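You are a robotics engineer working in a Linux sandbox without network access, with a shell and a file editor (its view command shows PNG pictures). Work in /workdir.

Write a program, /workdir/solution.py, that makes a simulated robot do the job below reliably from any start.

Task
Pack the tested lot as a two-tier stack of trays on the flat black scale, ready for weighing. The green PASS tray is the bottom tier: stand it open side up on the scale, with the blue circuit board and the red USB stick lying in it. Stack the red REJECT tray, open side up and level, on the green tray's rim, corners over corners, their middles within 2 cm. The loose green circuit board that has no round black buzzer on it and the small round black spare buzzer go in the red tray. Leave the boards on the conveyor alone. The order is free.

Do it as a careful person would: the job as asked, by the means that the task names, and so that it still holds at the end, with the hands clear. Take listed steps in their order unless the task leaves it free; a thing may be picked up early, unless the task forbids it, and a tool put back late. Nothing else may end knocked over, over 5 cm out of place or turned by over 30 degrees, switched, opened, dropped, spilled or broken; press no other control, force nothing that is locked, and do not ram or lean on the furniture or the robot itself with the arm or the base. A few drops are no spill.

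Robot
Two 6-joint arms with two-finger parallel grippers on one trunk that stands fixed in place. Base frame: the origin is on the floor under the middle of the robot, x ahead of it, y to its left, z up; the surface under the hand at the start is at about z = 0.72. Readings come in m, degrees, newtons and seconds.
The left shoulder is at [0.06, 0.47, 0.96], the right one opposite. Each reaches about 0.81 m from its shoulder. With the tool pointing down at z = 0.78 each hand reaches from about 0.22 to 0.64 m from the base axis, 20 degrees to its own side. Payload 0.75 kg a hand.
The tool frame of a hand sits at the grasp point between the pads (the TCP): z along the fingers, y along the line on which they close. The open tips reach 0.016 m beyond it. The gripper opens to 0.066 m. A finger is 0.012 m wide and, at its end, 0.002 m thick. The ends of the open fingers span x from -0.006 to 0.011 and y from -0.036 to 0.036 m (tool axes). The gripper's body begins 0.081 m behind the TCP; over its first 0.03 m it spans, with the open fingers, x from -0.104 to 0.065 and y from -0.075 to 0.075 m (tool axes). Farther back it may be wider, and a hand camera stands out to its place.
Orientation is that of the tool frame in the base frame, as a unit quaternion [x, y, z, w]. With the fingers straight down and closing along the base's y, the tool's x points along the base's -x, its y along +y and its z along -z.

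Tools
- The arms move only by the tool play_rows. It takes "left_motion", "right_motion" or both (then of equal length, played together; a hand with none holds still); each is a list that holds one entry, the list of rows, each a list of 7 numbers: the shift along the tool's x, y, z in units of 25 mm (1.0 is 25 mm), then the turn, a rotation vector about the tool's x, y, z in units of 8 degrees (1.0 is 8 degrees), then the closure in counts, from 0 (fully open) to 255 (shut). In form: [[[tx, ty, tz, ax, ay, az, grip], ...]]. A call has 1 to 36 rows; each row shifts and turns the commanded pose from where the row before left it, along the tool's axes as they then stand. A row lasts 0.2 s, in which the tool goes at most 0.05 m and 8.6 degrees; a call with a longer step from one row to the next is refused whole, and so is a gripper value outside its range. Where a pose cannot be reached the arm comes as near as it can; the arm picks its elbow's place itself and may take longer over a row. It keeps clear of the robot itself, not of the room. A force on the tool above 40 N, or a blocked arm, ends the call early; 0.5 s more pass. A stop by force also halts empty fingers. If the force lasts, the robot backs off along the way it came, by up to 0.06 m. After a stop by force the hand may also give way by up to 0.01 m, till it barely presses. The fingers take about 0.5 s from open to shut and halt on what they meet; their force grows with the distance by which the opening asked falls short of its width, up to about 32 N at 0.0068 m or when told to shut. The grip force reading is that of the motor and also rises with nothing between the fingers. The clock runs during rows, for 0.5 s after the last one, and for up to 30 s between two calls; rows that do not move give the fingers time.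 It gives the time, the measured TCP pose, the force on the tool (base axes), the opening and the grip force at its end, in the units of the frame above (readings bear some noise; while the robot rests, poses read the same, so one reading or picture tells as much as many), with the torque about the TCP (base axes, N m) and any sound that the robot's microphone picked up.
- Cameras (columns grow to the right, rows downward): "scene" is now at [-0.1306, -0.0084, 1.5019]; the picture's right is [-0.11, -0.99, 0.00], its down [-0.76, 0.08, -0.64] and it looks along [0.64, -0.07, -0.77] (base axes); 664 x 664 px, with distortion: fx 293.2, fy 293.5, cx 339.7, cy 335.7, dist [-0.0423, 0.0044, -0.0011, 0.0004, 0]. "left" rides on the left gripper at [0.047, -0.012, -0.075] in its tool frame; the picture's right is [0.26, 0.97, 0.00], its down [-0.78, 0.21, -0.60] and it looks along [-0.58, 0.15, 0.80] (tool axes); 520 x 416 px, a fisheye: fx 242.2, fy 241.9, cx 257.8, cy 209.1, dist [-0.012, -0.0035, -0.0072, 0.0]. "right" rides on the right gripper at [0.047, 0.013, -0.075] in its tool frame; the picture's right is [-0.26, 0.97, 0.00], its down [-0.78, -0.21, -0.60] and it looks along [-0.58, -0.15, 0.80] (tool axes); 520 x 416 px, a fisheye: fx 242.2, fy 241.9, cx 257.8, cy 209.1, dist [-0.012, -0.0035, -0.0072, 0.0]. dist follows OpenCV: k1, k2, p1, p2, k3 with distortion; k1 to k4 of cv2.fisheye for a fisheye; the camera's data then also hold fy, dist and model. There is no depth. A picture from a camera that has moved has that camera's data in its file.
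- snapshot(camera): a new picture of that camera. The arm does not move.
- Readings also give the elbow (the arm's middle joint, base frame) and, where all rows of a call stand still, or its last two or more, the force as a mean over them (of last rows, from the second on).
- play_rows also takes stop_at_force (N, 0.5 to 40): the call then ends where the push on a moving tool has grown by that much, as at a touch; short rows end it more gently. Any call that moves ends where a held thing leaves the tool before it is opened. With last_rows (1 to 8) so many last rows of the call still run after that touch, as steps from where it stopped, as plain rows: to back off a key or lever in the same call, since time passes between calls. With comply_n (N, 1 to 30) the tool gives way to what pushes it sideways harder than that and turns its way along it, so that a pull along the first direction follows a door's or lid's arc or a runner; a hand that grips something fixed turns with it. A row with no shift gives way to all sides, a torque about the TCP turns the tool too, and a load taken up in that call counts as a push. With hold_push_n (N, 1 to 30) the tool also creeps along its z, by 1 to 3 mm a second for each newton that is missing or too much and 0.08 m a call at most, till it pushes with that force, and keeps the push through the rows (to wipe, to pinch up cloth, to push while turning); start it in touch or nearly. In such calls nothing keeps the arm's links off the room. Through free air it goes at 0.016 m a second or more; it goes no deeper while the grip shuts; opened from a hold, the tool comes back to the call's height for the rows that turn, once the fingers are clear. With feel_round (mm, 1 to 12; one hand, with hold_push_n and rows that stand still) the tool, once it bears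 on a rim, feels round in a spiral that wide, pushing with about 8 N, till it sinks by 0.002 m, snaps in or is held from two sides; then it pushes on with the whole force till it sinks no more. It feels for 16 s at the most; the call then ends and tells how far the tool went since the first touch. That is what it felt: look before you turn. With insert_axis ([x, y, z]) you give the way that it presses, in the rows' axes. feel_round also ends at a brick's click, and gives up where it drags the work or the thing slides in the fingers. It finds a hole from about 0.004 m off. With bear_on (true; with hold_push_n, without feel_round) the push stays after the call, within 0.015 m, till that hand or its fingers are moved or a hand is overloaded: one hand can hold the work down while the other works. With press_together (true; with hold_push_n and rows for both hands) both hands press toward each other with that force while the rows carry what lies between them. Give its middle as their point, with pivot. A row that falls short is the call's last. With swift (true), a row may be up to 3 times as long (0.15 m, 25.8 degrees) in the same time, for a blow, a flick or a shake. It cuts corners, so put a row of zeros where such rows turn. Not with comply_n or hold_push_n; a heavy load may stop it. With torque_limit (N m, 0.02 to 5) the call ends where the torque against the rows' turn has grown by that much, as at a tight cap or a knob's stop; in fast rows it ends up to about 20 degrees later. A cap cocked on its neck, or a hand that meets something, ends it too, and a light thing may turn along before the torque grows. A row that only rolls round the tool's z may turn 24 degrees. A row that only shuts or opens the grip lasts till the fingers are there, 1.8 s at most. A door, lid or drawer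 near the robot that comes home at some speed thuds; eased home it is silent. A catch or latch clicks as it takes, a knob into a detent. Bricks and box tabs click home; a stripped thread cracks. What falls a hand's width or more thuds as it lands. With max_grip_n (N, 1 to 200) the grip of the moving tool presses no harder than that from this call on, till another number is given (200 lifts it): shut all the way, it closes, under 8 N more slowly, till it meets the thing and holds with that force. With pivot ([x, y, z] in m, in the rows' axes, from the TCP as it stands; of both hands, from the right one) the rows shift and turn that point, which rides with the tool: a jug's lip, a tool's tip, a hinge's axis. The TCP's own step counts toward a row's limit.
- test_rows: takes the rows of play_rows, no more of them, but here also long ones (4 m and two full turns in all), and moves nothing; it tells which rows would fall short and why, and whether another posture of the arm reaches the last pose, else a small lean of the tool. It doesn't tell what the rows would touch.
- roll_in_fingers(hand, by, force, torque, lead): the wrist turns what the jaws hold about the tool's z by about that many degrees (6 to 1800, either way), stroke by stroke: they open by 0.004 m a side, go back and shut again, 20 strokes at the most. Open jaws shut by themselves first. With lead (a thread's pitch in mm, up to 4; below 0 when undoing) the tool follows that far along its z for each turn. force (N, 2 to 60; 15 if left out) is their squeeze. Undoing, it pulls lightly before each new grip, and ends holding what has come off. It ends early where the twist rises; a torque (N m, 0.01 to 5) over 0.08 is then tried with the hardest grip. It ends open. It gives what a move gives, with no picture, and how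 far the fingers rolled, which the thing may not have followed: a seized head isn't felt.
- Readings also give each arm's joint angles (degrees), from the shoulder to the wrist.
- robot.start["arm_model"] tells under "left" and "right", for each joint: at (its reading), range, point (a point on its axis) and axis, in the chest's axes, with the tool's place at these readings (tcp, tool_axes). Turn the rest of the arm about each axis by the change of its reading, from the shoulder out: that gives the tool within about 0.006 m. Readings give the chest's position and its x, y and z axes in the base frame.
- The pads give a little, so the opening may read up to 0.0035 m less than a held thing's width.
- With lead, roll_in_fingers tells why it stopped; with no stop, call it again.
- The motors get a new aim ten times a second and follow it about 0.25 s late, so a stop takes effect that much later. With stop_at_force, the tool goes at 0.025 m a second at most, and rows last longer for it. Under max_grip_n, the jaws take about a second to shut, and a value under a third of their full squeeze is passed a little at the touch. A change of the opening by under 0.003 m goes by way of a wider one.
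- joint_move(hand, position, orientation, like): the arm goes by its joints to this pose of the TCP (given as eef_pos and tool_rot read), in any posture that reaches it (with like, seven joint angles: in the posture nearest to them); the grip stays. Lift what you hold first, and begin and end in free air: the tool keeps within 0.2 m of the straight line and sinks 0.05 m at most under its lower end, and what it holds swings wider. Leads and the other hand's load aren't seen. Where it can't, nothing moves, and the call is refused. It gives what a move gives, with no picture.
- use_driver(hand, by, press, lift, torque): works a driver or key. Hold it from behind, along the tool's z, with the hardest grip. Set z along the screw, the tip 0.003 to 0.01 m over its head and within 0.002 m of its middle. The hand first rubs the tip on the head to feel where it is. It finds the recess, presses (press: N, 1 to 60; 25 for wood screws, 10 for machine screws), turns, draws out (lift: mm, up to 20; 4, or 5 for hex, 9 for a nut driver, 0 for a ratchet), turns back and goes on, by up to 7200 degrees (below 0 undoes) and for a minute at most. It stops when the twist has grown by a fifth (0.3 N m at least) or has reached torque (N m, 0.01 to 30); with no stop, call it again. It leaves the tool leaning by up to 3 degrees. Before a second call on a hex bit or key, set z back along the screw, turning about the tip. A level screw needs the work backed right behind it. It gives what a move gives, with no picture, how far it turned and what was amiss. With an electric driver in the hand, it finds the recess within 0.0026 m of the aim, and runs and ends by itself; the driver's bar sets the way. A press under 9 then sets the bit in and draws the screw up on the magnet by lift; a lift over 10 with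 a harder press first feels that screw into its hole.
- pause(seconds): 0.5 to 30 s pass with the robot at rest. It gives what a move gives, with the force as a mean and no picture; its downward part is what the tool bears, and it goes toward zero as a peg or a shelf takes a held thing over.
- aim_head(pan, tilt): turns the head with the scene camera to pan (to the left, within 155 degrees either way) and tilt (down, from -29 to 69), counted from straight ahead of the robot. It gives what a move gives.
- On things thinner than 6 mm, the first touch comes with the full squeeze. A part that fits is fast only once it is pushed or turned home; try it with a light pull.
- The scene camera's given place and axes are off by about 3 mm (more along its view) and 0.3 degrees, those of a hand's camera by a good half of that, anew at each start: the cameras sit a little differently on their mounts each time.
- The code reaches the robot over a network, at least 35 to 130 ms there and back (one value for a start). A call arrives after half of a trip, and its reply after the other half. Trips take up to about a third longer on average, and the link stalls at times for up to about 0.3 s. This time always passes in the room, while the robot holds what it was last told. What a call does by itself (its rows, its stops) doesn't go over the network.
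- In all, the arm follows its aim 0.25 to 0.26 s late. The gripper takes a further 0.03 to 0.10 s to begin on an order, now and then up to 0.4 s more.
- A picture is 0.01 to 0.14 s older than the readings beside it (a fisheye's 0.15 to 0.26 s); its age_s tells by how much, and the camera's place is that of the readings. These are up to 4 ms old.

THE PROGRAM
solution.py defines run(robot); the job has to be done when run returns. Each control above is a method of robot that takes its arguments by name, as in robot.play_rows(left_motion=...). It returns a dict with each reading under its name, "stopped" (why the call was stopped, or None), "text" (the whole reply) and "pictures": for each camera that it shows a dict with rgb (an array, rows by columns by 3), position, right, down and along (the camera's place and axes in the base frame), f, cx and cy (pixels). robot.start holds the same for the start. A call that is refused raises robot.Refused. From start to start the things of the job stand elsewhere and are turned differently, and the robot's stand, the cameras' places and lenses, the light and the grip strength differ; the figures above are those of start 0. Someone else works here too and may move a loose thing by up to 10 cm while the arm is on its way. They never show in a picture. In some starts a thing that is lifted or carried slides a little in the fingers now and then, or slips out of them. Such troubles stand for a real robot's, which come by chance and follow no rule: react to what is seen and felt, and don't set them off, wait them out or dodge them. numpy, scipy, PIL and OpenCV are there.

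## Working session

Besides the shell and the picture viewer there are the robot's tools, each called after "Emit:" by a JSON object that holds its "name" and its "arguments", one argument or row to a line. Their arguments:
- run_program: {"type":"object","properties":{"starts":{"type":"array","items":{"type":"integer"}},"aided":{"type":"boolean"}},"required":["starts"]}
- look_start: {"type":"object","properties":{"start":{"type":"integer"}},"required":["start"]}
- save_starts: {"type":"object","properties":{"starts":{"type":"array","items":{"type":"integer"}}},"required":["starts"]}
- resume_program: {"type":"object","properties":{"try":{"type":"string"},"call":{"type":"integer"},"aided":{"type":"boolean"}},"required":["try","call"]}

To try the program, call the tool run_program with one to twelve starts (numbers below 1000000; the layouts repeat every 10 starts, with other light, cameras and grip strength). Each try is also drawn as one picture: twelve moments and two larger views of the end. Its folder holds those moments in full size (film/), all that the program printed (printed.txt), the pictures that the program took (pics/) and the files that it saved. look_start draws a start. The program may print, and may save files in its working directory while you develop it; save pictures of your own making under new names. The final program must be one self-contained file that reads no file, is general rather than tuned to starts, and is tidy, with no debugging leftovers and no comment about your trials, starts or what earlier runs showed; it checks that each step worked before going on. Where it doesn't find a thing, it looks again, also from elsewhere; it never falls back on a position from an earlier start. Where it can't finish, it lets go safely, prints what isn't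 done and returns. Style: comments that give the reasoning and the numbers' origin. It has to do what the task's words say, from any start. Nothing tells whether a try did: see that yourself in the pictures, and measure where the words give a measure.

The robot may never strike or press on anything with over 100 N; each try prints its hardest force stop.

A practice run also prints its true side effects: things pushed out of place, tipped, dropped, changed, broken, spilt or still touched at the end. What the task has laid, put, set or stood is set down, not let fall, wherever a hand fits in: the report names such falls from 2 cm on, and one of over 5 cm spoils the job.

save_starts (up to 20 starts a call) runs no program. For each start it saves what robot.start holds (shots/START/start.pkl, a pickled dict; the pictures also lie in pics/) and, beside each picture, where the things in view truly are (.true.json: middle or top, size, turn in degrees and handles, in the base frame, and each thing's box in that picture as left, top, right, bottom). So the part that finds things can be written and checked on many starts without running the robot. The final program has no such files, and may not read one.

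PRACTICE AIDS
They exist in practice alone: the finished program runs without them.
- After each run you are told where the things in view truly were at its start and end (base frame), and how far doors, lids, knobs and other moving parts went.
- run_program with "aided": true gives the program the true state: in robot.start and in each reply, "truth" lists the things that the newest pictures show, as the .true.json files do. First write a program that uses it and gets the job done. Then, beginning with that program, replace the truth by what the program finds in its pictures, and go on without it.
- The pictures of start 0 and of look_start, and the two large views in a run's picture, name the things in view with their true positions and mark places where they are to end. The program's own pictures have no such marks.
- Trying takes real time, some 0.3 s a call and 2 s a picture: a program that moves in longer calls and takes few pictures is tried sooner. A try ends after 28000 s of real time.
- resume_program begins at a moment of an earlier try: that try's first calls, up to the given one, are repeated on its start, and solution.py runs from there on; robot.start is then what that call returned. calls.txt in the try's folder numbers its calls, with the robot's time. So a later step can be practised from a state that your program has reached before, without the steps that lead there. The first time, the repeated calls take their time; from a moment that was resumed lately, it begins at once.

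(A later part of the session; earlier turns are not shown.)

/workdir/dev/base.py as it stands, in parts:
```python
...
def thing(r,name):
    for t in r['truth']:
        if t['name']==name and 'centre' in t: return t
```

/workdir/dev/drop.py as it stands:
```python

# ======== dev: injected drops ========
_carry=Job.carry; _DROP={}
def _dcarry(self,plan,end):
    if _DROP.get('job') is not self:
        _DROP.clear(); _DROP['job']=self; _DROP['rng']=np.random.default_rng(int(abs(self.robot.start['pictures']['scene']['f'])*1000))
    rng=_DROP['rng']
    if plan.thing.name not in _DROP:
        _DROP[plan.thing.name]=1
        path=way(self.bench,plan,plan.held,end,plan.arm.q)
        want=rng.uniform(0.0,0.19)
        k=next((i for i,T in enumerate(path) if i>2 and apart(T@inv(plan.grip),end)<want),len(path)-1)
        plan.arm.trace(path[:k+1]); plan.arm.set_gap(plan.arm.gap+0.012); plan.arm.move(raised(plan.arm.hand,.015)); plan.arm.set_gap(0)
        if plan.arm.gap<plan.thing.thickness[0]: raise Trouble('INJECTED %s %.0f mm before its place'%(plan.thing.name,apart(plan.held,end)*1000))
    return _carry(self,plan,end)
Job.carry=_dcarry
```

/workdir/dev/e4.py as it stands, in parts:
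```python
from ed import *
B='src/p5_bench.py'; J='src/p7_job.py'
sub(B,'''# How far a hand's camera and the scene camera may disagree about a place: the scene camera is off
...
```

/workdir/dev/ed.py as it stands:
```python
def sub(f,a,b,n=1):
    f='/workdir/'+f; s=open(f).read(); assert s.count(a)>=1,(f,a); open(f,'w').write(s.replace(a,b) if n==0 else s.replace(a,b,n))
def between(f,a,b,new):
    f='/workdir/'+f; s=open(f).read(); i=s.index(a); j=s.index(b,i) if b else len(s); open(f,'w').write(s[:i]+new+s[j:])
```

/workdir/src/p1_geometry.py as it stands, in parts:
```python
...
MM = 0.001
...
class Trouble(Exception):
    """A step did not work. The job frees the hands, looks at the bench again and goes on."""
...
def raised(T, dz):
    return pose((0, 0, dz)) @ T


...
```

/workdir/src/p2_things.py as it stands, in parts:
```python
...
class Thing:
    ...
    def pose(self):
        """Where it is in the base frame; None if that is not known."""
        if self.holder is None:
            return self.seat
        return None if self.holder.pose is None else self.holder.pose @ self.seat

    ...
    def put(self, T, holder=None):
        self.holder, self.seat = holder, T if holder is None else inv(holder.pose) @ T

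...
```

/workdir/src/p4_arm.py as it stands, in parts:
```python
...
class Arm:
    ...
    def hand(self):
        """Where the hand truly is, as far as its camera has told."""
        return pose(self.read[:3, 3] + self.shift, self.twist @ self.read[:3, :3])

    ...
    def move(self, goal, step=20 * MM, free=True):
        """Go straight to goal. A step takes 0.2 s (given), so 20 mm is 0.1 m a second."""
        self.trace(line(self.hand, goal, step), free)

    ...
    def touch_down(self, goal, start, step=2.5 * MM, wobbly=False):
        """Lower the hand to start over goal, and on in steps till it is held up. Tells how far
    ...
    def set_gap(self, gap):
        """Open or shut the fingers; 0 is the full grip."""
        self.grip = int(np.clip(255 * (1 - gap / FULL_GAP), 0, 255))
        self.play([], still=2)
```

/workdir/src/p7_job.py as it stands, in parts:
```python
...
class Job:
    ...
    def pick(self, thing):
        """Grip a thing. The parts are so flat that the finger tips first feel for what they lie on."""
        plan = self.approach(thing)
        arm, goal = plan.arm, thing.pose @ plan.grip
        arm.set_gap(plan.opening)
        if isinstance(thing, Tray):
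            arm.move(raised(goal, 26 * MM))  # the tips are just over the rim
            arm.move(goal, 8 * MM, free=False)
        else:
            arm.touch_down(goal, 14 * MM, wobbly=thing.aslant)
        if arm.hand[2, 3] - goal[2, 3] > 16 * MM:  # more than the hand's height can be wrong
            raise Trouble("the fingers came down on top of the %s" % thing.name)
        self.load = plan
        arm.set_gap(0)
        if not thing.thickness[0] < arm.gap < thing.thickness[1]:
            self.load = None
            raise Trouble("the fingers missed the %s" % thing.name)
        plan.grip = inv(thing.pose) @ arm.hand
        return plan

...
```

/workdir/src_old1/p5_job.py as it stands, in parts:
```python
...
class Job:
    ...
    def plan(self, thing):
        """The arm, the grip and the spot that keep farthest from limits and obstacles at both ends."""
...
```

```bash
cd /workdir && cat src/p3_vision.py src/p6_plan.py; sed -n 1,30p src/p5_bench.py
```

```text
# ---------------------------------------------------------------- pictures

# Tints (see View.map) from which on a colour may be, and surely is, what the pixel shows. The
# upper one is about half of what the palest thing of that colour has; grey has 0, give or take
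# its grain. Dark is counted from the surroundings, since the light is uneven.
SURELY = {"red": (12, 40), "green": (6, 22), "blue": (8, 30), "dark": (-15, 65)}
COARSE_TURNS = np.arange(0, 180, 15) * DEG
FINE_TURNS = np.array([0, -5, 5, -10, 10, -15, 15]) * DEG
# How far a fit may stray from its guess in x, y, z and about these axes. The scene camera is right
# to 0.3 degrees (given), so there a thing stays level at its height; a hand's camera is off by
# 2 to 6 degrees (given), and a dropped thing may lean any way.
SCENE_SIGMA = np.array([10 * MM, 10 * MM, 0.1 * MM, 0.1 * DEG, 0.1 * DEG, 5 * DEG])
HAND_SIGMA = np.array([10 * MM, 10 * MM, 6 * MM, 3 * DEG, 3 * DEG, 5 * DEG])
LOOSE_SIGMA = np.array([10 * MM, 10 * MM, 12 * MM, 10 * DEG, 10 * DEG, 8 * DEG])


def finger_solids(gap, margin):
    """The fingers in the tool frame, each a wedge on a block; corners in mm, as their camera shows them."""
    wedge = [(-7, 0, 18), (8, 0, 18), (-7, 3, 18), (8, 3, 18), (21, 5, -39), (21, 23, -39),
             (-28, 7, -58), (-28, 28, -58)]
    block = box((-22, 6, -85), (27, 30, -40))
    return [Solid((np.array(part) * MM + (0, gap / 2, 0)) * (1, side, 1), margin)
            for part in (wedge, block) for side in (-1, 1)]


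def white_balance(picture):
    """Gains that make the grey of the bench read 160, so that tints mean the same in every camera and light."""
    pixels = picture["rgb"].reshape(-1, 3).astype(float)
    level = pixels.mean(1)
    grey = (level > 70) & (level < 235) & (np.ptp(pixels, axis=1) < 0.2 * level)
    return 160 / np.median(pixels[grey], axis=0) if grey.sum() > 1000 else np.ones(3)


class View:
    """One picture with its lens, its place and what stands in its way (pairs of a pose and a Solid)."""

    def __init__(self, picture, gain=None, place=None):
        self.lens = picture
        axes = np.column_stack([picture[k] for k in ("right", "down", "along")])
        self.place = pose(picture["position"], orthonormal(axes)) if place is None else place
        self.blockers = []
        self.rgb = picture["rgb"].astype(np.float32)
        if gain is not None:
            self.rgb *= np.float32(gain)
        self.maps = {}

    def within(self, T):
        """The same view, with places counted in the frame T."""
        view, back = copy.copy(self), inv(T)
        view.place, view.blockers = back @ self.place, [(back @ place, solid) for place, solid in self.blockers]
        return view

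    def project(self, points):
        """Pixels of points, by OpenCV's two lens models. Their polynomials fold back far outside
        the picture, so the angle from the axis is capped just beyond the picture's corners."""
        x, y, z = np.moveaxis(apply(inv(self.place), points), -1, 0)
        lens, k = self.lens, self.lens["dist"]
        r = np.hypot(x, y) + 1e-12
        angle = np.arctan2(r, z)
        if lens["model"] == "fisheye":
            a2 = np.minimum(angle, 1.3) ** 2
            s = angle * (1 + a2 * (k[0] + a2 * (k[1] + a2 * (k[2] + a2 * k[3])))) / r
            u, v = x * s, y * s
        else:
            s = np.tan(np.minimum(angle, 1.1)) / r
            a, b = x * s, y * s
            r2 = a * a + b * b
            s = 1 + r2 * (k[0] + r2 * (k[1] + r2 * k[4]))
            u = a * s + 2 * k[2] * a * b + k[3] * (r2 + 2 * a * a)
            v = b * s + k[2] * (r2 + 2 * b * b) + 2 * k[3] * a * b
        return np.stack([lens["f"] * u + lens["cx"], lens["fy"] * v + lens["cy"]], -1)

    def shows(self, points):
        """Which points lie in the picture, outside a fisheye's dark corners, and are not hidden."""
        uv = self.project(points)
        h, w = self.rgb.shape[:2]
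        ok = (uv > 3).all(-1) & (uv < (w - 4, h - 4)).all(-1)
        if self.lens["model"] == "fisheye":
            ok &= np.linalg.norm(uv - (self.lens["cx"], self.lens["cy"]), axis=-1) < 0.48 * w
        for place, solid in self.blockers:
            back = inv(place)
            ok[ok] = ~solid.hides(apply(back, self.place[:3, 3]), apply(back, points[ok]))
        return ok

    def map(self, colour):
        """The tint of each pixel: by how much a colour outweighs the others. Dark is taken as a
        logarithm, so that it steps alike in light and in shade, and any colour counts against it."""
        if colour not in self.maps:
            r, g, b = np.moveaxis(self.rgb, -1, 0)
            if colour == "red":
                tint = r - np.maximum(g, b)
            elif colour == "green":
                tint = np.minimum(g - r, 1.3 * (g - b))
            elif colour == "blue":
                tint = b - (r + g) / 2
            else:
                tint = -50 * np.log(self.rgb.max(-1) + 0.7 * np.ptp(self.rgb, axis=-1) + 10)
            self.maps[colour] = tint
        return self.maps[colour]

    def likeness(self, colour, points, seen):
        """How surely, from 0 to 1, a grid of points shows a colour."""
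        (low, high), uv = SURELY[colour], self.project(points)
        tint, weight = self.sample(self.map(colour), uv), 1
        if colour == "dark" and seen.any():
            # The lighter third of what is in view is the ground; the red tray's shaded floor is not black.
            tint -= np.percentile(tint[seen], 35)
            weight = np.clip((60 - self.sample(self.map("red"), uv)) / 35, 0, 1)
        return np.clip((tint - low) / (high - low), 0, 1) * weight

    @staticmethod
    def sample(image, uv):
        uv = uv.astype(np.float32)
        return cv2.remap(image, uv[..., 0], uv[..., 1], cv2.INTER_LINEAR, borderMode=cv2.BORDER_REPLICATE)


def search(view, thing, middle, span, base, cell, yaws):
    """The three likeliest places (score, pose) of a thing that stands level at the height base.

    The picture is laid flat on the thing's plane, where its size is known, and matched with its
    stencil: a place scores by the colour inside, less the colour in the ring and its unevenness."""
    z, eye = base + thing.outline_z.mean(), view.place[:3, 3]
    yaws = yaws[:1] if isinstance(thing, Buzzer) else yaws
    # The ring has to lie beyond the blur, which is about two pixels.
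    ring = max(thing.ring, 2.2 * np.linalg.norm(np.r_[middle, z] - eye) / view.lens["f"])
    stencils = [thing.stencil(yaw, eye - np.r_[middle, base], cell, ring) for yaw in yaws]
    n = len(stencils[0][0]) // 2
    xs, ys = (m + cell * np.arange(-k - n, k + n + 1) for m, k in zip(middle, np.ceil(span / cell)))
    grid = np.stack(np.meshgrid(xs, ys, [z], indexing="ij"), -1)[:, :, 0]
    valid = np.float32(view.shows(grid))
    image = view.likeness(thing.colour, grid, valid > 0) * valid
    shape = [fft.next_fast_len(k, True) for k in valid.shape]
    spectra = fft.rfft2(np.stack([valid, image, image ** 2]), shape)

    def means(mask, layers):
        product = spectra[:layers] * fft.rfft2(mask / mask.sum(), shape).conj()
        return fft.irfft2(product, shape)[:, :len(xs) - 2 * n, :len(ys) - 2 * n]

    scores = []
    for inside, outside in stencils:
        (shown, colour), (free, around, square) = means(inside, 2), means(outside, 3)
        around, square = around / np.maximum(free, 0.05), square / np.maximum(free, 0.05)
        spread = np.sqrt(np.maximum(square - around ** 2, 0))
        # Up to 40 % of the inside may be hidden, as by the fingers, at no loss.
        contrast = colour / np.maximum(shown, 0.6) - around - thing.fussy * spread
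        scores.append(contrast * np.minimum(free / thing.bare, 1))
    best, centres, places = np.max(scores, axis=0), grid[n:-n, n:-n, :2], []
    for _ in range(3):
        at = np.unravel_index(best.argmax(), best.shape)
        places.append((best[at], flat(*centres[at], base, yaws[np.argmax([s[at] for s in scores])])))
        best[np.linalg.norm(centres - centres[at], axis=-1) < thing.size[0]] = -1
    return places


def search_near(view, thing, T, span, yaws=FINE_TURNS):
    """The likeliest place (score, pose) within span of T, in the plane of T."""
    score, step = search(view.within(T), thing, np.zeros(2), np.full(2, span), 0, thing.cell, yaws)[0]
    return score, T @ step


def find_edges(view, thing, T, reach):
    """Search across the visible outline, up to reach pixels, for where the thing's colour ends.
    Gives the outline's points, the ways across it, the pixels found and their weights."""
    eye = apply(inv(T), view.place[:3, 3])
    points, normals = thing.outline(eye)
    seen = view.shows(apply(T, points))
    for part in thing.parts:
        seen &= ~part.hides(eye, points)
    points, normals = points[seen], normals[seen]
    if len(points) < 4:
        return None
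    tangents = np.cross((0, 0, 1), normals)
    uv, ahead, out = (view.project(apply(T, points + d * MM)) for d in (0, tangents, normals))
    along = (ahead - uv) / np.linalg.norm(ahead - uv, axis=1, keepdims=True)
    across = along[:, ::-1] * (1, -1)
    across *= np.sign(((out - uv) * across).sum(1, keepdims=True))

    # Profiles in half pixels, averaged over four pixels along the edge against the grain.
    steps = np.arange(-reach - 3, reach + 3.1, 0.5)
    lines = uv[:, None] + across[:, None] * steps[:, None]
    profile = np.mean([view.sample(view.map(thing.colour), lines + along[:, None] * s)
                       for s in (-1.5, -0.5, 0.5, 1.5)], axis=0)
    # The slope of a Gaussian one pixel wide, scaled to tell the height of a step.
    taps = np.arange(-6, 7)
    kernel = -taps * np.exp(-taps ** 2 / 8.0)
    fall = cv2.filter2D(profile, -1, np.float32(kernel / kernel[:6].sum())[None])[:, 5:-5]
    steps = steps[5:-5]

    # The steepest fall wins, a near one before a far one; a parabola places it between the samples.
    peak = (fall[:, 1:-1] >= fall[:, :-2]) & (fall[:, 1:-1] >= fall[:, 2:])
    best = 1 + np.argmax(peak * fall[:, 1:-1] * (1 - 0.5 * (steps[1:-1] / reach) ** 2), axis=1)
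    rows = np.arange(len(points))
    a, b, c = fall[rows, best - 1], fall[rows, best], fall[rows, best + 1]
    offset = steps[best] + 0.25 * np.clip((a - c) / np.minimum(a - 2 * b + c, -1e-6), -1, 1)
    # A fall of 4 is no more than grain; from 12 on it counts in full.
    weight = np.clip((b - 4) / 8, 0, 1) * peak[rows, best - 1]
    return points, across, uv + across * offset[:, None], weight


class Fit:
    """A pose with its standard deviations, and how many of the outline's visible points lie on edges."""

    def __init__(self, T=None, good=(), spread=None):
        self.pose, self.spread, self.score = T, spread, 0.0
        self.shown, self.count = len(good), int(np.sum(good))
        self.share = self.count / max(self.shown, 1)


def fit_outline(view, thing, guess, sigma):
    """The pose near guess at which the thing's outline lies on the edges of its colour.

    Gauss-Newton with robust weights. The search for edges narrows from the thing's slack to 2.5
    pixels, the width of a blurred edge; a point within half of that lies on its edge."""
    T, prior = guess, np.diag(1 / np.square(sigma))
    pixels = thing.slack * view.lens["f"] / np.linalg.norm(guess[:3, 3] - view.place[:3, 3])
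    for reach in np.geomspace(max(pixels, 2.5), 2.5, 5):
        edges = find_edges(view, thing, T, reach)
        if edges is None:
            return Fit()
        points, across, found, weight = edges

        def misfit(U):
            return ((view.project(apply(U, points)) - found) * across).sum(1)

        for scale in np.geomspace(reach / 2, max(reach / 6, 0.5), 4):
            r = misfit(T)
            J = np.column_stack([(misfit(plus(T, d)) - r) / 1e-5 for d in np.eye(6) * 1e-5])
            w = weight / (1 + (r / scale) ** 2) ** 2 / (2 * scale) ** 2
            H = J.T @ (J * w[:, None]) + prior
            T = plus(T, -np.linalg.solve(H, J.T @ (w * r) + prior @ minus(T, guess)))
    return Fit(T, (np.abs(misfit(T)) < 1.2) & (weight > 0.3), np.sqrt(np.diag(np.linalg.inv(H))))


def propped(view, thing, T):
    """Poses that look much like the level pose T, of a thing that leans with one side on another.
    The tilts are those of a tray or board that rests on the scale's edge or on a rim."""
    sight = view.place[:3, 3] - T[:3, 3]
    for tilt, axis in itertools.product(np.array([12, -12, 28, -28]) * DEG, np.eye(3)[:2]):
        U = T @ pose(R=turn(*axis * tilt))
        yield pose(sight / sight[2] * (T[2, 3] - apply(U, thing.corners)[:, 2].min())) @ U


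def find(view, thing, middle, span, base, sigma):
    """Fits of the thing within span of middle, the likeliest first.

    Its last pose and the peaks of a coarse search are each refined; a peak also crosswise, since a
    partly hidden thing matches either way. A fit at the last pose counts half as much again."""
    known = [] if thing.pose is None else [thing.pose if thing.aslant else levelled(thing.pose, base)]
    peaks = search(view, thing, np.array(middle), np.array(span), base, 2 * thing.cell, COARSE_TURNS)
    guesses = known + [T @ flat(0, 0, 0, yaw) for score, T in peaks if score > 0.03 for yaw in (0, np.pi / 2)]
    if thing.aslant:
        sigma, guesses = LOOSE_SIGMA, guesses[:3] + [U for T in guesses[1:3] for U in propped(view, thing, T)]
    fits = []
    for guess in guesses:
        score, near = search_near(view, thing, guess, 10 * thing.cell)
        fit = max((fit_outline(view, thing, T, sigma) for T in (near, guess)), key=lambda fit: fit.count * fit.share)
        if thing.aslant and fit.share > thing.least:
            score = search_near(view, thing, fit.pose, 0, [0])[0]
        fit.score = score * thing.trust(fit)
        if fit.score > thing.faint and fit.share > thing.least:
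            fits.append(fit)
    return sorted(fits, key=lambda fit: -fit.score * (1 + 0.5 * any(apart(fit.pose, K) < 25 * MM for K in known)))


# ---------------------------------------------------------------- planning
# Costs are squares of a shortfall over its scale, so that about 1 means "worth avoiding".

LOOK_HEIGHT = 90 * MM  # from this far over its grip a part shows whole between the open fingers


class Room:
    """The fixtures and some things as boxes to keep clear of; solid counts a tray's inside too."""

    def __init__(self, things, solid=False):
        boxes = [(np.eye(4), low, high) for low, high in np.array(FIXTURES)]
        for thing in things:
            boxes += [(inv(thing.pose), *b) for b in (Thing.blocks(thing) if solid else thing.blocks())]
        self.back, self.low, self.high = (np.array(column) for column in zip(*boxes))

    def clearance(self, balls):
        """The least gap between the balls and the boxes; below 0 where they overlap."""
        local = np.einsum("bij,pj->pbi", self.back[:, :3, :3], balls[:, :3]) + self.back[:, :3, 3]
        out = np.maximum(self.low - local, local - self.high)
        distance = np.linalg.norm(np.maximum(out, 0), axis=-1) + np.minimum(out.max(-1), 0)
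        return (distance.min(1) - balls[:, 3]).min()


class Plan:
    """Which arm takes a thing, by which grip (the hand in the thing's frame), and to which spot."""

    def __init__(self, arm, thing, grip, opening, home, spot):
        self.arm, self.thing, self.grip, self.opening, self.home, self.spot = arm, thing, grip, opening, home, spot

    @property
    def target(self):
        return self.home.pose @ self.spot

    @property
    def held(self):
        """Where the thing is while the hand holds it."""
        return self.arm.hand @ inv(self.grip)


def awkwardness(arm, T, gap, room, lift):
    """The cost of having the hand at T and at lift over it, and the joint angles at T.
    These are None where it cannot be done."""
    q, over = arm.angles(T), raised(T, lift)
    high = None if q is None else arm.chain.angles(arm.as_read(over), q)
    if high is None:
        return np.inf, None
    balls = arm.balls(T, q, gap)
    fingers, body = balls[balls[:, 3] <= 10 * MM], balls[balls[:, 3] > 10 * MM]
    clear = min(room.clearance(balls), room.clearance(arm.balls(over, high, FULL_GAP)),
                (body[:, 2] - body[:, 3]).min() - TABLE - 10 * MM)
    # The balls stand out from the body by about 10 mm, and from the fingers by 2 mm.
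    if clear < -10 * MM or room.clearance(fingers) < -2 * MM:
        return np.inf, None
    strain = max(arm.chain.strain(arm.as_read(T), q), arm.chain.strain(arm.as_read(over), high))
    return strain + (max(15 * MM - clear, 0) / (5 * MM)) ** 2, q


def make_plan(bench, arms, thing, failed=()):
    """The arm, the grip and the spot that keep farthest from limits and obstacles at both ends;
    None if there are none. Upright grips come first, and grips unlike those that have failed."""
    home, room, picks, plans = bench.homes[thing], bench.room(thing), [], []
    for arm, grip, opening in itertools.product(arms, thing.grips(), thing.openings):
        cost, q = awkwardness(arm, thing.pose @ grip, opening, room, LOOK_HEIGHT)
        if q is not None:
            lean, roll = np.arccos(-grip[2, 2]), abs(grip[2, 1])
            cost += (lean / (14 * DEG)) ** 2 + roll / (3 * DEG) + (thing.openings[0] - opening) / (2 * MM)
            cost += 3 * sum(old is not None and old.arm is arm and old.thing is thing and
                            np.linalg.norm(minus(old.grip, grip)[3:]) < 40 * DEG for old in failed)
            picks.append((cost, arm, grip, opening, q))

    for cost, arm, grip, opening, q in sorted(picks, key=lambda pick: pick[0]):
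        if len(plans) > 5 and cost > sorted(p[0] for p in plans)[5]:
            break  # the far end only adds to a cost, so no later grip gets among the best six
        for spot in bench.spots(thing):
            final = home.pose @ spot @ grip
            # There the fingers are a little open, and come from over a tray's rim.
            extra, end = awkwardness(arm, final, thing.thickness[1] + 4 * MM, room, 70 * MM)
            if thing is bench.red:
                # Held by the wall on its own side, 78 mm out, it leaves the other hand room to watch.
                extra += (78 * MM - (final - home.pose)[1, 3] * np.sign(arm.chain.shoulder[1])) / (15 * MM)
            if end is not None:
                winding = 0.4 * abs(end[5] - q[5]) + 0.1 * abs(q[5])
                plans.append((cost + extra + winding, Plan(arm, thing, grip, opening, home, spot), q))

    ranked = sorted(plans, key=lambda p: p[0])
    return next((plan for _, plan, q in ranked if way(bench, plan, thing.pose, plan.target, q)), None)


def way(bench, plan, start, end, q):
    """Hand poses that carry a thing from start to over end; None if the arm cannot follow them.
    It goes as low as 20 mm over what lies between allows, so that a slip is only a short fall."""
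    arm, thing, grip = plan.arm, plan.thing, plan.grip
    room = Room(bench.others(thing), solid=True)
    under = np.column_stack([thing.rim[0], np.zeros(len(thing.rim[0]))])
    shape = np.vstack([under, [np.r_[apply(grip, b[:3]), b[3]] for b in hand_balls(thing.thickness[1])[:-2]]])
    for long_way in (False, True):  # the wrist's range may only allow the turn the other way round
        path = [levelled(start, TABLE)] + line(levelled(start, TABLE), levelled(end, TABLE), 22 * MM, long_way)
        lifts = np.full(len(path), 38 * MM)  # the least is what clears the scale; 0.12 m clears the stack
        for i, T in enumerate(path):
            while lifts[i] < 0.12 and room.clearance(
                    np.column_stack([apply(raised(T, lifts[i]), shape[:, :3]), shape[:, 3]])) < 20 * MM:
                lifts[i] += 4 * MM
        lifts[0] = max(lifts[0], start[2, 3] - TABLE)
        # The arm trails by a row (given), so a height is kept a step before and after, and then ramps off.
        steps = np.arange(len(path))
        lifts = (lifts - 18 * MM * np.maximum(np.abs(steps - steps[:, None]) - 1, 0)).max(1)
        path = [raised(T, lift) @ grip for T, lift in zip(path, lifts)]
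        path = line(start @ grip, path[0], 12 * MM) + path[1:]
        if arm.chain.follow([arm.as_read(T) for T in path], q) is not None:
            return path
    return None


def vantage(bench, arm, eyes, aim, targets, like=None, beside=None):
    """A hand pose with the camera at one of eyes, best the first, that shows most of the targets.
    The hand stays turned much as in the pose like, and clear of the balls beside."""
    room, best = Room(bench.others(), solid=True), (np.inf, None)
    # The fingers fill the lower part of the picture, so the camera nods to put aim above its middle.
    for eye, spin, nod in itertools.product(eyes, np.arange(0, 360, 20) * DEG, np.array([10, 20, 30]) * DEG):
        along = (aim - eye) / np.linalg.norm(aim - eye)
        right = np.cross(along, (np.cos(spin), np.sin(spin), 0))
        right /= np.linalg.norm(right)
        camera = pose(eye, np.column_stack([right, np.cross(along, right), along]) @ turn(x=-nod))
        T = camera @ inv(arm.mount)
        q = arm.angles(T)
        if q is None:
            continue
        view, balls = View(arm.lens, place=camera), arm.balls(T, q, FULL_GAP)
        view.blockers = [(T, solid) for solid in finger_solids(FULL_GAP, 5 * MM)]
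        # The hand may not be corrected yet, which takes 30 mm off its room.
        clear = min(room.clearance(balls) - 30 * MM, np.inf if beside is None else between(balls, beside))
        cost = (30 * (1 - view.shows(targets).mean()) + np.linalg.norm(eye - eyes[0]) / (10 * MM)
                + arm.chain.strain(arm.as_read(T), q) + 0.3 * abs(q[5]) + (max(40 * MM - clear, 0) / (10 * MM)) ** 2)
        if like is not None:
            cost += np.linalg.norm(minus(T, like)[3:]) / (30 * DEG)
        if clear > 0 and cost < best[0]:
            best = cost, T
    if best[1] is None:
        raise Trouble("the %s hand cannot get a view" % arm.side)
    return best[1]


# ---------------------------------------------------------------- what stands where

# Boxes to keep out of. The robot's stand differs by 5 cm ahead and sideways, so each box is drawn
# where its fixture comes nearest.
STAND_PLAY = 0.05
DECK = ((-0.2, -0.7, 0.0), (0.18, 0.7, 0.855))       # what the robot's shoulders stand on
FRAME = ((0.22, -0.62, 0.0), (0.75, -0.51, 1.11))    # the guard at the bench's right end
POST = ((0.63, -0.62, 0.0), (0.75, -0.51, 1.40))     # its far post
CONVEYOR = ((0.65, -0.55, 0.0), (0.72, 0.27, 0.815))
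MACHINE = ((0.70, -0.55, 0.0), (1.00, 0.90, 0.93))   # the test station behind the conveyor
PANEL = ((0.52, 0.225, 0.0), (0.75, 0.80, 0.80))     # the controls, with their buttons
FIXTURES = [DECK, FRAME, POST, CONVEYOR, MACHINE, PANEL]
# The bench between these. The boards with a buzzer ride on the conveyor, which is left out of the
# search, so the green board that is found here is the loose one.
BENCH_MIDDLE, BENCH_SPAN = (0.45, 0.04), (0.22, 0.53)
# How far a hand's camera and the scene camera may disagree about a place. The scene camera is off
# by up to 10 mm on the bench, and a hand by up to 15 mm (measured). A tilt of the hand that has
# not been taken out adds as much again: 6 degrees (given) over the 0.25 m from which it looks.
LEVEL_ERROR, TILTED_ERROR = 25 * MM, 50 * MM


class Bench:
    """What is known of the things, and how pictures bring it up to date."""

    def __init__(self):
        self.scale = Scale("scale", "dark", (220, 170, 18, 0, 18))
        self.green = Tray("green tray", "green", (160, 120, 35, 0, 35))
        self.red = Tray("red tray", "red", (160, 120, 35, 0, 35))
```

```bash
cd /workdir && cat dev/h.py mk.sh && ls runs | tail -30 && cat runs/025_start104/log.txt | cut -c1-220 | tail -70
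```

```text
# ======== dev harness ========
import pickle, traceback, time
np.set_printoptions(precision=1, suppress=True, linewidth=200)
_N={'scale':'kitchen scale','green tray':'pass tray','red tray':'reject tray','blue board':'circuit board','green board':'circuit board without a buzzer','USB stick':'usb stick','buzzer':'spare buzzer'}
_TR={}; _F=[None,None,None]; _CALL=[0]; _SNAP=[0]; _CASES=[]; _LAST=[None]; _J=[]; _LOADED=set()
def _w(*a):
    print('[%d]'%_CALL[0],*a,file=_F[0]); _F[0].flush()
def _tp(n):
    t=_TR.get(_N[n])
    if t is None: return None
    return flat(t['centre'][0],t['centre'][1],t['foot_top_z'][0],(t['yaw']+(90 if t['size'][1]>t['size'][0] else 0))*DEG)
def _e(T,T0):
    if T is None or T0 is None: return None
    return np.r_[(T[:3,3]-T0[:3,3])*1000,wrap(yaw_of(T)-yaw_of(T0),np.pi)/DEG,tilt_of(T)/DEG]
def _md(d): return np.r_[d[:3]*1000,d[3:]/DEG]
class _Rob:
    def __init__(s,r): s.r=r; s.start=r.start; s.Refused=r.Refused; s.upd(r.start)
    def upd(s,r):
        for t in r.get('truth',[]) or []:
            if 'size' in t and 'centre' in t and t['name'] in _N.values() and t['centre'][0]<0.72:
                o=_TR.get(t['name']); _TR[t['name']]=t
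                if o is not None and _F[0] is not None and np.linalg.norm(np.subtract(o['centre'],t['centre']))>0.004 and t['name'] not in _LOADED:
                    _w('TRUE MOVE',t['name'],np.subtract(t['centre'],o['centre'])*1000,'tilt',t.get('tilt'))
    def __getattr__(s,k):
        f=getattr(s.r,k)
        def g(**a):
            try: r=f(**a)
            except s.Refused as e: _w('REFUSED',k,e); raise
            _CALL[0]+=1
            if _J and _J[0].load: _LOADED.update(_N[x.name] for x in _J[0].bench.things if _J[0].load.thing in (x,x.holder))
            if k=='snapshot':
                s.upd(r)
                if not _J[0].load and a['camera']=='scene': _LOADED.clear()
                _SNAP[0]+=1; r['pictures'][a['camera']]['n']=_SNAP[0]
            else: _LAST[0]=r
            if r.get('stopped'): _w('STOPPED',r['stopped'])
            if 'heard' in r.get('text','') or 'sound' in r.get('text',''): _w('SOUND',[l for l in r['text'].split('\n') if 'heard' in l or 'sound' in l])
            return r
        return g
def _wrap(cls,name,after,before=None):
    f=getattr(cls,name)
    def g(self,*a,**k):
        if before: before(self,name,*a)
        r=f(self,*a,**k); after(self,r,*a); return r
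    setattr(cls,name,g)
def _case(b,kind,v,t,*a):
    _CASES.append(dict(kind=kind,call=_CALL[0],n=v.lens.get('n'),lens={k:x for k,x in v.lens.items() if k!='rgb'},place=v.place.copy(),
      blockers=[(T,s.corners,s.normals,s.offsets) for T,s in v.blockers],thing=t.name,args=a,
      state=[(x.holder and x.holder.name,x.seat) for x in b.things],astray=[x.astray for x in b.things],truth={x.name:_tp(x.name) for x in b.things},tilt={x.name:_TR.get(_N[x.name],{}).get('tilt') for x in b.things}))
def _rel(a,b):
    A,B=_tp(a),_tp(b)
    if A is None or B is None: return None
    return '%s tilt %s'%(_e(inv(B)@A,np.eye(4))[:4],_TR[_N[a]].get('tilt'))
def _se(t):
    if t.pose is None: return ' None'
    return (_e(t.pose,_tp(t.name))[:4] if _tp(t.name) is not None else t.pose[:3,3]*1000).round().astype(int)
_wrap(Bench,'survey',lambda j,r,v:_w('survey',*['%s%s%s'%(t.name,'*' if t.holder else '',_se(t)) for t in j.things if t.holder is None or isinstance(t,Tray)]))
_wrap(Bench,'see',lambda j,r,arm,t,*a:_w('see',arm.side,t.name,r,'ASTRAY'*t.astray+'OVER'*int(getattr(t,'overturned',0)),'%.2f %.2f'%(_F[2].score,_F[2].share) if _F[2] else None,_F[2] and _F[2].spread[3:5]/DEG,'err',_e(t.pose,_tp(t.name)),*(['shift',arm.shift*1000,Rotation.from_matrix(arm.twist).as_rotvec()/DEG] if isinstance(t,Tray) else [])))
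_mp=make_plan
def make_plan(b,arms,t,*a):
    p=_mp(b,arms,t,*a)
    if p is None: return p
    _w('PLAN',t.name,p.arm.side,'lean %.0f'%(np.arcsin(-p.grip[2,0])/DEG),p.grip[:3,3]*1000,'spot',p.spot[:2,3]*1000); return p
_wrap(Job,'pick',lambda j,p,t:_w('picked',t.name,'gap %.1f'%(p.arm.gap*1000)))
_wrap(Job,'lay',lambda j,p,t:_w('LAID',t.name,t.holder and t.holder.name,'seat',_e(t.seat,np.eye(4)) if t.holder else '','true',_rel(t.name,j.bench.homes[t].name)))
_wrap(Job,'stack',lambda j,p:_w('STACKED',_e(j.bench.red.seat,np.eye(4)),'true',_rel('red tray','green tray')))
_wrap(Bench,'stands',lambda b,r,v:_w('stands',r,np.array(getattr(b,'dbg',[0]))*1000),lambda b,k,v:_case(b,k,v,b.red))
_wrap(Job,'seek',lambda j,p,t:_w('SOUGHT',t.name,t.holder and t.holder.name,_e(t.pose,_tp(t.name)),'true tilt',_TR.get(_N[t.name],{}).get('tilt'),'z',_TR.get(_N[t.name],{}).get('foot_top_z')))
_MV=[]
_wrap(Arm,'move',lambda a,r,g,*x:_MV.append((a.hand[2,3]-g[2,3])*1000))
_wrap(Arm,'touch_down',lambda a,h,g,*r:_w('touch',a.side,'over %.1f'%(h*1000),'hand-goal',_md(minus(a.hand,g)),'deficits',np.array(_MV)),lambda *a:_MV.clear())
_wrap(Bench,'spot',lambda j,f,*a:0,_case)
_wrap(Bench,'sight',lambda j,f,*a:_F.__setitem__(2,f))
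_fo=fit_outline
def fit_outline(view,thing,guess,sigma):
    f=_fo(view,thing,guess,sigma); _F[1]=f; return f
_wrap(Bench,'refit',lambda j,T,v,t,g,*a:_w('  refit',t.name,'%.2f'%_F[1].share,_F[1].count,None if _F[1].pose is None else _md(minus(_F[1].pose,g)),'err',_e(T,_tp(t.name))),_case)
_wrap(Job,'offset',lambda j,off,*a:_w('   stack off',_md(off),'true',_e(_tp('red tray'),None if _tp('green tray') is None else raised(_tp('green tray'),.035)),_TR.get('reject tray',{}).get('tilt')))
_wrap(Job,'__init__',lambda j,r,*a:_J.__setitem__(slice(None),[j]))
_ti=Trouble.__init__
def _tinit(s,*a): _ti(s,*a); _w('TROUBLE',*a)
Trouble.__init__=_tinit
_run=run
def run(robot):
    _F[:]=[open('log.txt','w'),None,None]; _TR.clear(); _CALL[0]=_SNAP[0]=0; _CASES.clear(); t0=time.process_time()
    try: _run(_Rob(robot))
    except Exception:
        _w(traceback.format_exc()); print('CRASH',traceback.format_exc()[-300:])
    _w('END cpu %.0f'%(time.process_time()-t0),'t',_LAST[0]['t'],*['| %s %s'%(t.name,_rel(t.name,h.name)) for t,h in _J[0].bench.homes.items()])
    pickle.dump(dict(cases=_CASES,gains=dict(scene=_J[0].gain,**{a.side:a.gain for a in _J[0].arms})),open('cases.pkl','wb'))
#!/bin/sh
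cd /workdir
case "$1" in dev) cat src/p*.py dev/h.py > solution.py;; drop) cat src/p*.py dev/h.py dev/drop.py > solution.py;; *) cat src/p*.py > solution.py;; esac; python3 -m py_compile solution.py
021_start83
021_start84
021_start85
021_start86
021_start87
021_start88
021_start89
022_start90
022_start91
022_start92
022_start93
022_start94
022_start95
022_start96
022_start97
022_start98
022_start99
023_start94
024_start94
025_start100
025_start101
025_start102
025_start103
025_start104
025_start105
025_start64
025_start93
025_start94
025_start97
026_start104
[163] STACKED [ 1.4 -2.  35.  -0.   0. ] true [-2.  1. 35. -1.] tilt 0
[165]   refit red tray 1.00 108 [-5.1  0.   0.  -0.  -0.  -0.6] err [ 0.4 -0.5  0.   0.3  0. ]
[165] stands True [0]
[165] survey scale[-3  0  0  0] green tray*[-1  0  0 -1] red tray*[ 0 -1  0  0] green board[-4  3  0  2] buzzer[ 0  0  0 87]
[168] SOUGHT buzzer None [10.9  4.2  0.  87.   0. ] true tilt 0 z [0.72, 0.73]
[168] PLAN buzzer right lean 21 [-2.4 -4.2 17.8] spot [-50. -27.]
[170] see right red tray True  0.83 1.00 [0.5 0.7] err [ 0.4 -0.5  0.   0.3  0. ] shift [-0.7  1.8  9.3] [ 5.2  2.9 -3.1]
[173] see right buzzer True ASTRAY 0.34 1.00 [2.7 2.4] err [-1.9  3.6 -0.4 87.   0. ]
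[175]   refit buzzer 1.00 24 [0.2 1.6 0.  0.3 0.3 0. ] err [-1.7  5.2 -0.3 87.   0.4]
[181] touch right over 11.8 hand-goal [-0.2  1.2 12.2  0.2  0.5 -0.5] deficits [1.7 1.6 3.  5.3]
[182] TROUBLE the fingers missed the buzzer
[187]   refit red tray 1.00 108 [ 0.   0.5  0.  -0.  -0.  -0.1] err [ 0.5 -0.   0.   0.2  0. ]
[187] stands True [0]
[187] survey scale[-3  0  0  0] green tray*[ 0  1  0 -1] red tray*[0 0 0 0] green board[-4  3  0  0] buzzer[-52 -34   0 -44]
[190] SOUGHT buzzer None [ -3.1   2.4   0.  -44.    0. ] true tilt 0 z [0.72, 0.73]
[190] PLAN buzzer right lean 35 [-4.2 -7.2 17.7] spot [-50. -27.]
[192] see right red tray True  0.99 1.00 [0.5 0.7] err [ 0.5 -0.   0.   0.2  0. ] shift [-0.5  1.5  9. ] [ 5.1  3.  -3.5]
[195] see right buzzer True ASTRAY 0.45 1.00 [2.8 2.6] err [ -6.    7.7  -2.6 -44.    0. ]
[195] PLAN buzzer right lean 35 [-7.2 -4.2 17.7] spot [-50. -27.]
[199] see right buzzer True ASTRAY 0.47 1.00 [2.4 2.9] err [ -0.2   9.4   1.3 -44.    0. ]
[199] PLAN buzzer right lean 42 [-5.  -8.6 17.2] spot [-50. -27.]
[203] see right buzzer True ASTRAY 0.44 1.00 [2.8 2.5] err [ -8.5  11.4  -3.1 -44.    0. ]
[203] PLAN buzzer right lean 35 [-7.2 -4.2 17.7] spot [-50. -27.]
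[207] see right buzzer True ASTRAY 0.48 1.00 [2.4 2.9] err [ -0.    9.4   1.2 -44.    0. ]
[207] PLAN buzzer right lean 42 [-5.  -8.6 17.2] spot [-50. -27.]
[211] see right buzzer True ASTRAY 0.46 1.00 [2.8 2.5] err [ -9.6  10.8  -3.6 -44.    0. ]
[211] PLAN buzzer right lean 35 [-7.2 -4.2 17.7] spot [-50. -27.]
[215] see right buzzer True ASTRAY 0.48 1.00 [2.4 2.9] err [ -0.1   9.8   1.  -44.    0. ]
[215] PLAN buzzer right lean 42 [-5.  -8.6 17.2] spot [-50. -27.]
[215] TROUBLE the buzzer does not lie still
[218]   refit red tray 1.00 108 [-0.  0.  0. -0. -0. -0.] err [0.4 0.  0.  0.1 0. ]
[218] stands True [0]
[218] survey scale[-3  0  0  0] green tray*[ 0  1  0 -1] red tray*[0 0 0 0] green board[-4  3  0  0] buzzer[  0  10   1 -44]
[218] PLAN green board left lean 14 [12.2 24.2 22.4] spot [23.  0.]
[220] see left red tray True  0.98 1.00 [0.5 0.6] err [0.4 0.  0.  0.1 0. ] shift [-1.8  2.3 -1.9] [ 1.4 -0.8 -3.2]
[223] see left green board True  0.60 0.86 [1.2 1. ] err [ 3.3  6.  -2.8  0.5  0. ]
[225]   refit green board 0.92 71 [-0.3 -0.7 -1.2  1.6 -0.7  0.1] err [ 3.   5.3 -3.9  0.6  1.7]
[234] touch left over 1.2 hand-goal [ 0.6 -0.6  1.2  0.  -0.5 -0.1] deficits [ 1.5 -1.9 -1.3 -0.2 -1.3 -0.2  2.2]
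[235] picked green board gap 4.5
[237]   refit green board 0.97 33 [ 2.9 -0.8  1.2  0.4  0.6  0.4] err [ 1.2  4.  10.   0.5  1.2]
[237]   refit red tray 1.00 36 [ 0.7  5.2  0.2 -0.3  0.1  0.3] err [1.2 5.2 0.2 0.5 0.3]
[246] touch left over 6.4 hand-goal [ 1.2 -1.8  6.6 -0.4 -0.6 -0.1] deficits [ 2.2 -0.2  1.8  2.4  4.7  6.9]
[251] see left red tray True  0.95 1.00 [0.5 0.6] err [0.2 5.2 0.  0.5 0. ] shift [-1.2  7.2 -2.1] [ 1.4 -0.8 -2.9]
[251] see left green board True  0.65 1.00 [1.5 1.6] err [ 0.3  4.3 -1.2  0.5  0. ]
[251] LAID green board red tray seat [22.1 -0.9  3.  -0.9  0. ] true [-23.    0.6   4.   -1. ] tilt 0
[253]   refit red tray 1.00 108 [-0.5 -3.1  0.   0.  -0.  -0.2] err [-0.3  2.1  0.   0.3  0. ]
[253] stands True [0]
[253] survey scale[-3  0  0  0] green tray*[-1 -2  0 -1] red tray*[0 2 0 0] buzzer[  0  10   1 -44]
[256] SOUGHT buzzer None [ -3.8   6.7   0.  -44.    0. ] true tilt 0 z [0.72, 0.73]
[256] PLAN buzzer right lean -35 [-8.7 -5.  16.5] spot [-50. -27.]
[259] see right red tray True  0.75 1.00 [0.5 0.6] err [-0.3  2.1  0.   0.3  0. ] shift [-7.3  1.2  2.6] [ 4.5  4.  -3.3]
[259] see right green board True  0.70 1.00 [1.2 1.6] err [-0.1  1.2 -1.3  0.3  0. ]
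[262] see right buzzer True ASTRAY 0.35 1.00 [2.4 2.2] err [-11.3  10.    0.2 -44.    0. ]
[262] PLAN buzzer right lean 35 [-7.2 -4.2 17.7] spot [-50. -27.]
[267] see right buzzer True ASTRAY 0.45 1.00 [2.4 2.9] err [-10.1   7.8  -3.8 -44.    0. ]
[269]   refit buzzer 1.00 24 [ 1.7  1.6 -0.4 -0.1 -0.1  0. ] err [ -8.3   9.5  -4.2 -44.    0.2]
[278] touch right over 4.8 hand-goal [ 2.8  1.8  5.   0.  -0.9 -0.1] deficits [-0.   1.   0.4  0.7  0.5  3.   5.8]
[279] SOUND ['heard: thud']
[279] picked buzzer gap 11.4
[281]   refit buzzer 1.00 13 [ 1.3 -3.3  2.5 -0.3 -0.6 -0. ] err [  0.6   6.5   8.4 -38.    1.4]
[281]   refit red tray 0.82 40 [14.  -5.  -1.8 -0.3  1.  -0.3] err [6.5 1.9 3.3 1.  0.5]
[288] touch right over 9.8 hand-goal [ 1.2  1.8  9.7  0.6 -0.5  0.1] deficits [0.1 0.2 2.8 5.3]
[293] see right red tray True  0.86 1.00 [0.5 0.6] err [6.5 0.9 0.  1.  0. ] shift [6.6 2.9 8.8] [ 5.2  3.2 -2.5]
[293] see right green board True  0.72 1.00 [1.4 1.7] err [ 6.2  0.9 -1.   1.   0. ]
[293] see right buzzer True  0.79 1.00 [2.6 2.4] err [  7.7   0.3  -2.3 -38.    0. ]
[293] LAID buzzer red tray seat [-54.6 -36.3   3.   30.    0. ] true [53.4 35.9  4.  69. ] tilt 0
[295]   refit red tray 1.00 108 [-6.6 -1.5  0.  -0.  -0.  -0.6] err [-0.2 -0.6  0.   0.4  0. ]
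[295] stands True [0]
[295] survey scale[-3  0  0  0] green tray*[-8 -4  0 -2] red tray*[ 0 -1  0  0]
[295] END cpu 97 t 636.4 | green tray [ 11.  -4.  18. -90.] tilt 0 | USB stick [46.  8.  4. 89.] tilt 0 | blue board [-19.   1.   4.  -1.] tilt 0 | red tray [-3.  2. 35. -1.] tilt 0 | buzzer [53.4 35.9  4.  69. ] tilt 0 
```

```bash
cd /workdir && cat > dev/e90.py <<'EOF'
from ed import *
sub('src/p7_job.py','''        arm, goal = plan.arm, thing.pose @ plan.grip
        arm.set_gap(plan.opening)
''','''        arm, goal = plan.arm, thing.pose @ plan.grip
        sight = (thing.pose - arm.hand @ arm.mount)[:3, 3]
        arm.set_gap(plan.opening)
''')
sub('src/p7_job.py','''        if arm.hand[2, 3] - goal[2, 3] > 16 * MM:  # more than the hand's height can be wrong
            raise Trouble("the fingers came down on top of the %s" % thing.name)
''','''        over = arm.hand[2, 3] - goal[2, 3]
        if over > 16 * MM:  # more than the hand's height can be wrong
            raise Trouble("the fingers came down on top of the %s" % thing.name)
        if isinstance(thing, Buzzer):
            # It is too small for a picture to tell its distance, but the touch has told that. As the
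            # line of sight slants, that moves it across the pads too, whose edges are only 6 mm off.
            slide = sight * over / sight[2]
            thing.put(pose(slide) @ thing.pose)
            if np.linalg.norm(slide[:2]) > 3 * MM:
                arm.move(raised(arm.hand, 8 * MM))
                arm.touch_down(thing.pose @ plan.grip, 8 * MM)
''')
EOF
cd dev && python3 e90.py && cd .. && ./mk.sh dev && grep -h -A12 "PLAN buzzer" runs/02[0-5]*/log.txt | grep -E "PLAN buzzer|touch" | awk '/PLAN/{l=$4" lean "$6} /touch/{if(l!="")print l, "over",$5; l=""}' | sort | column -c 200
```

```text
bash: column: command not found
```

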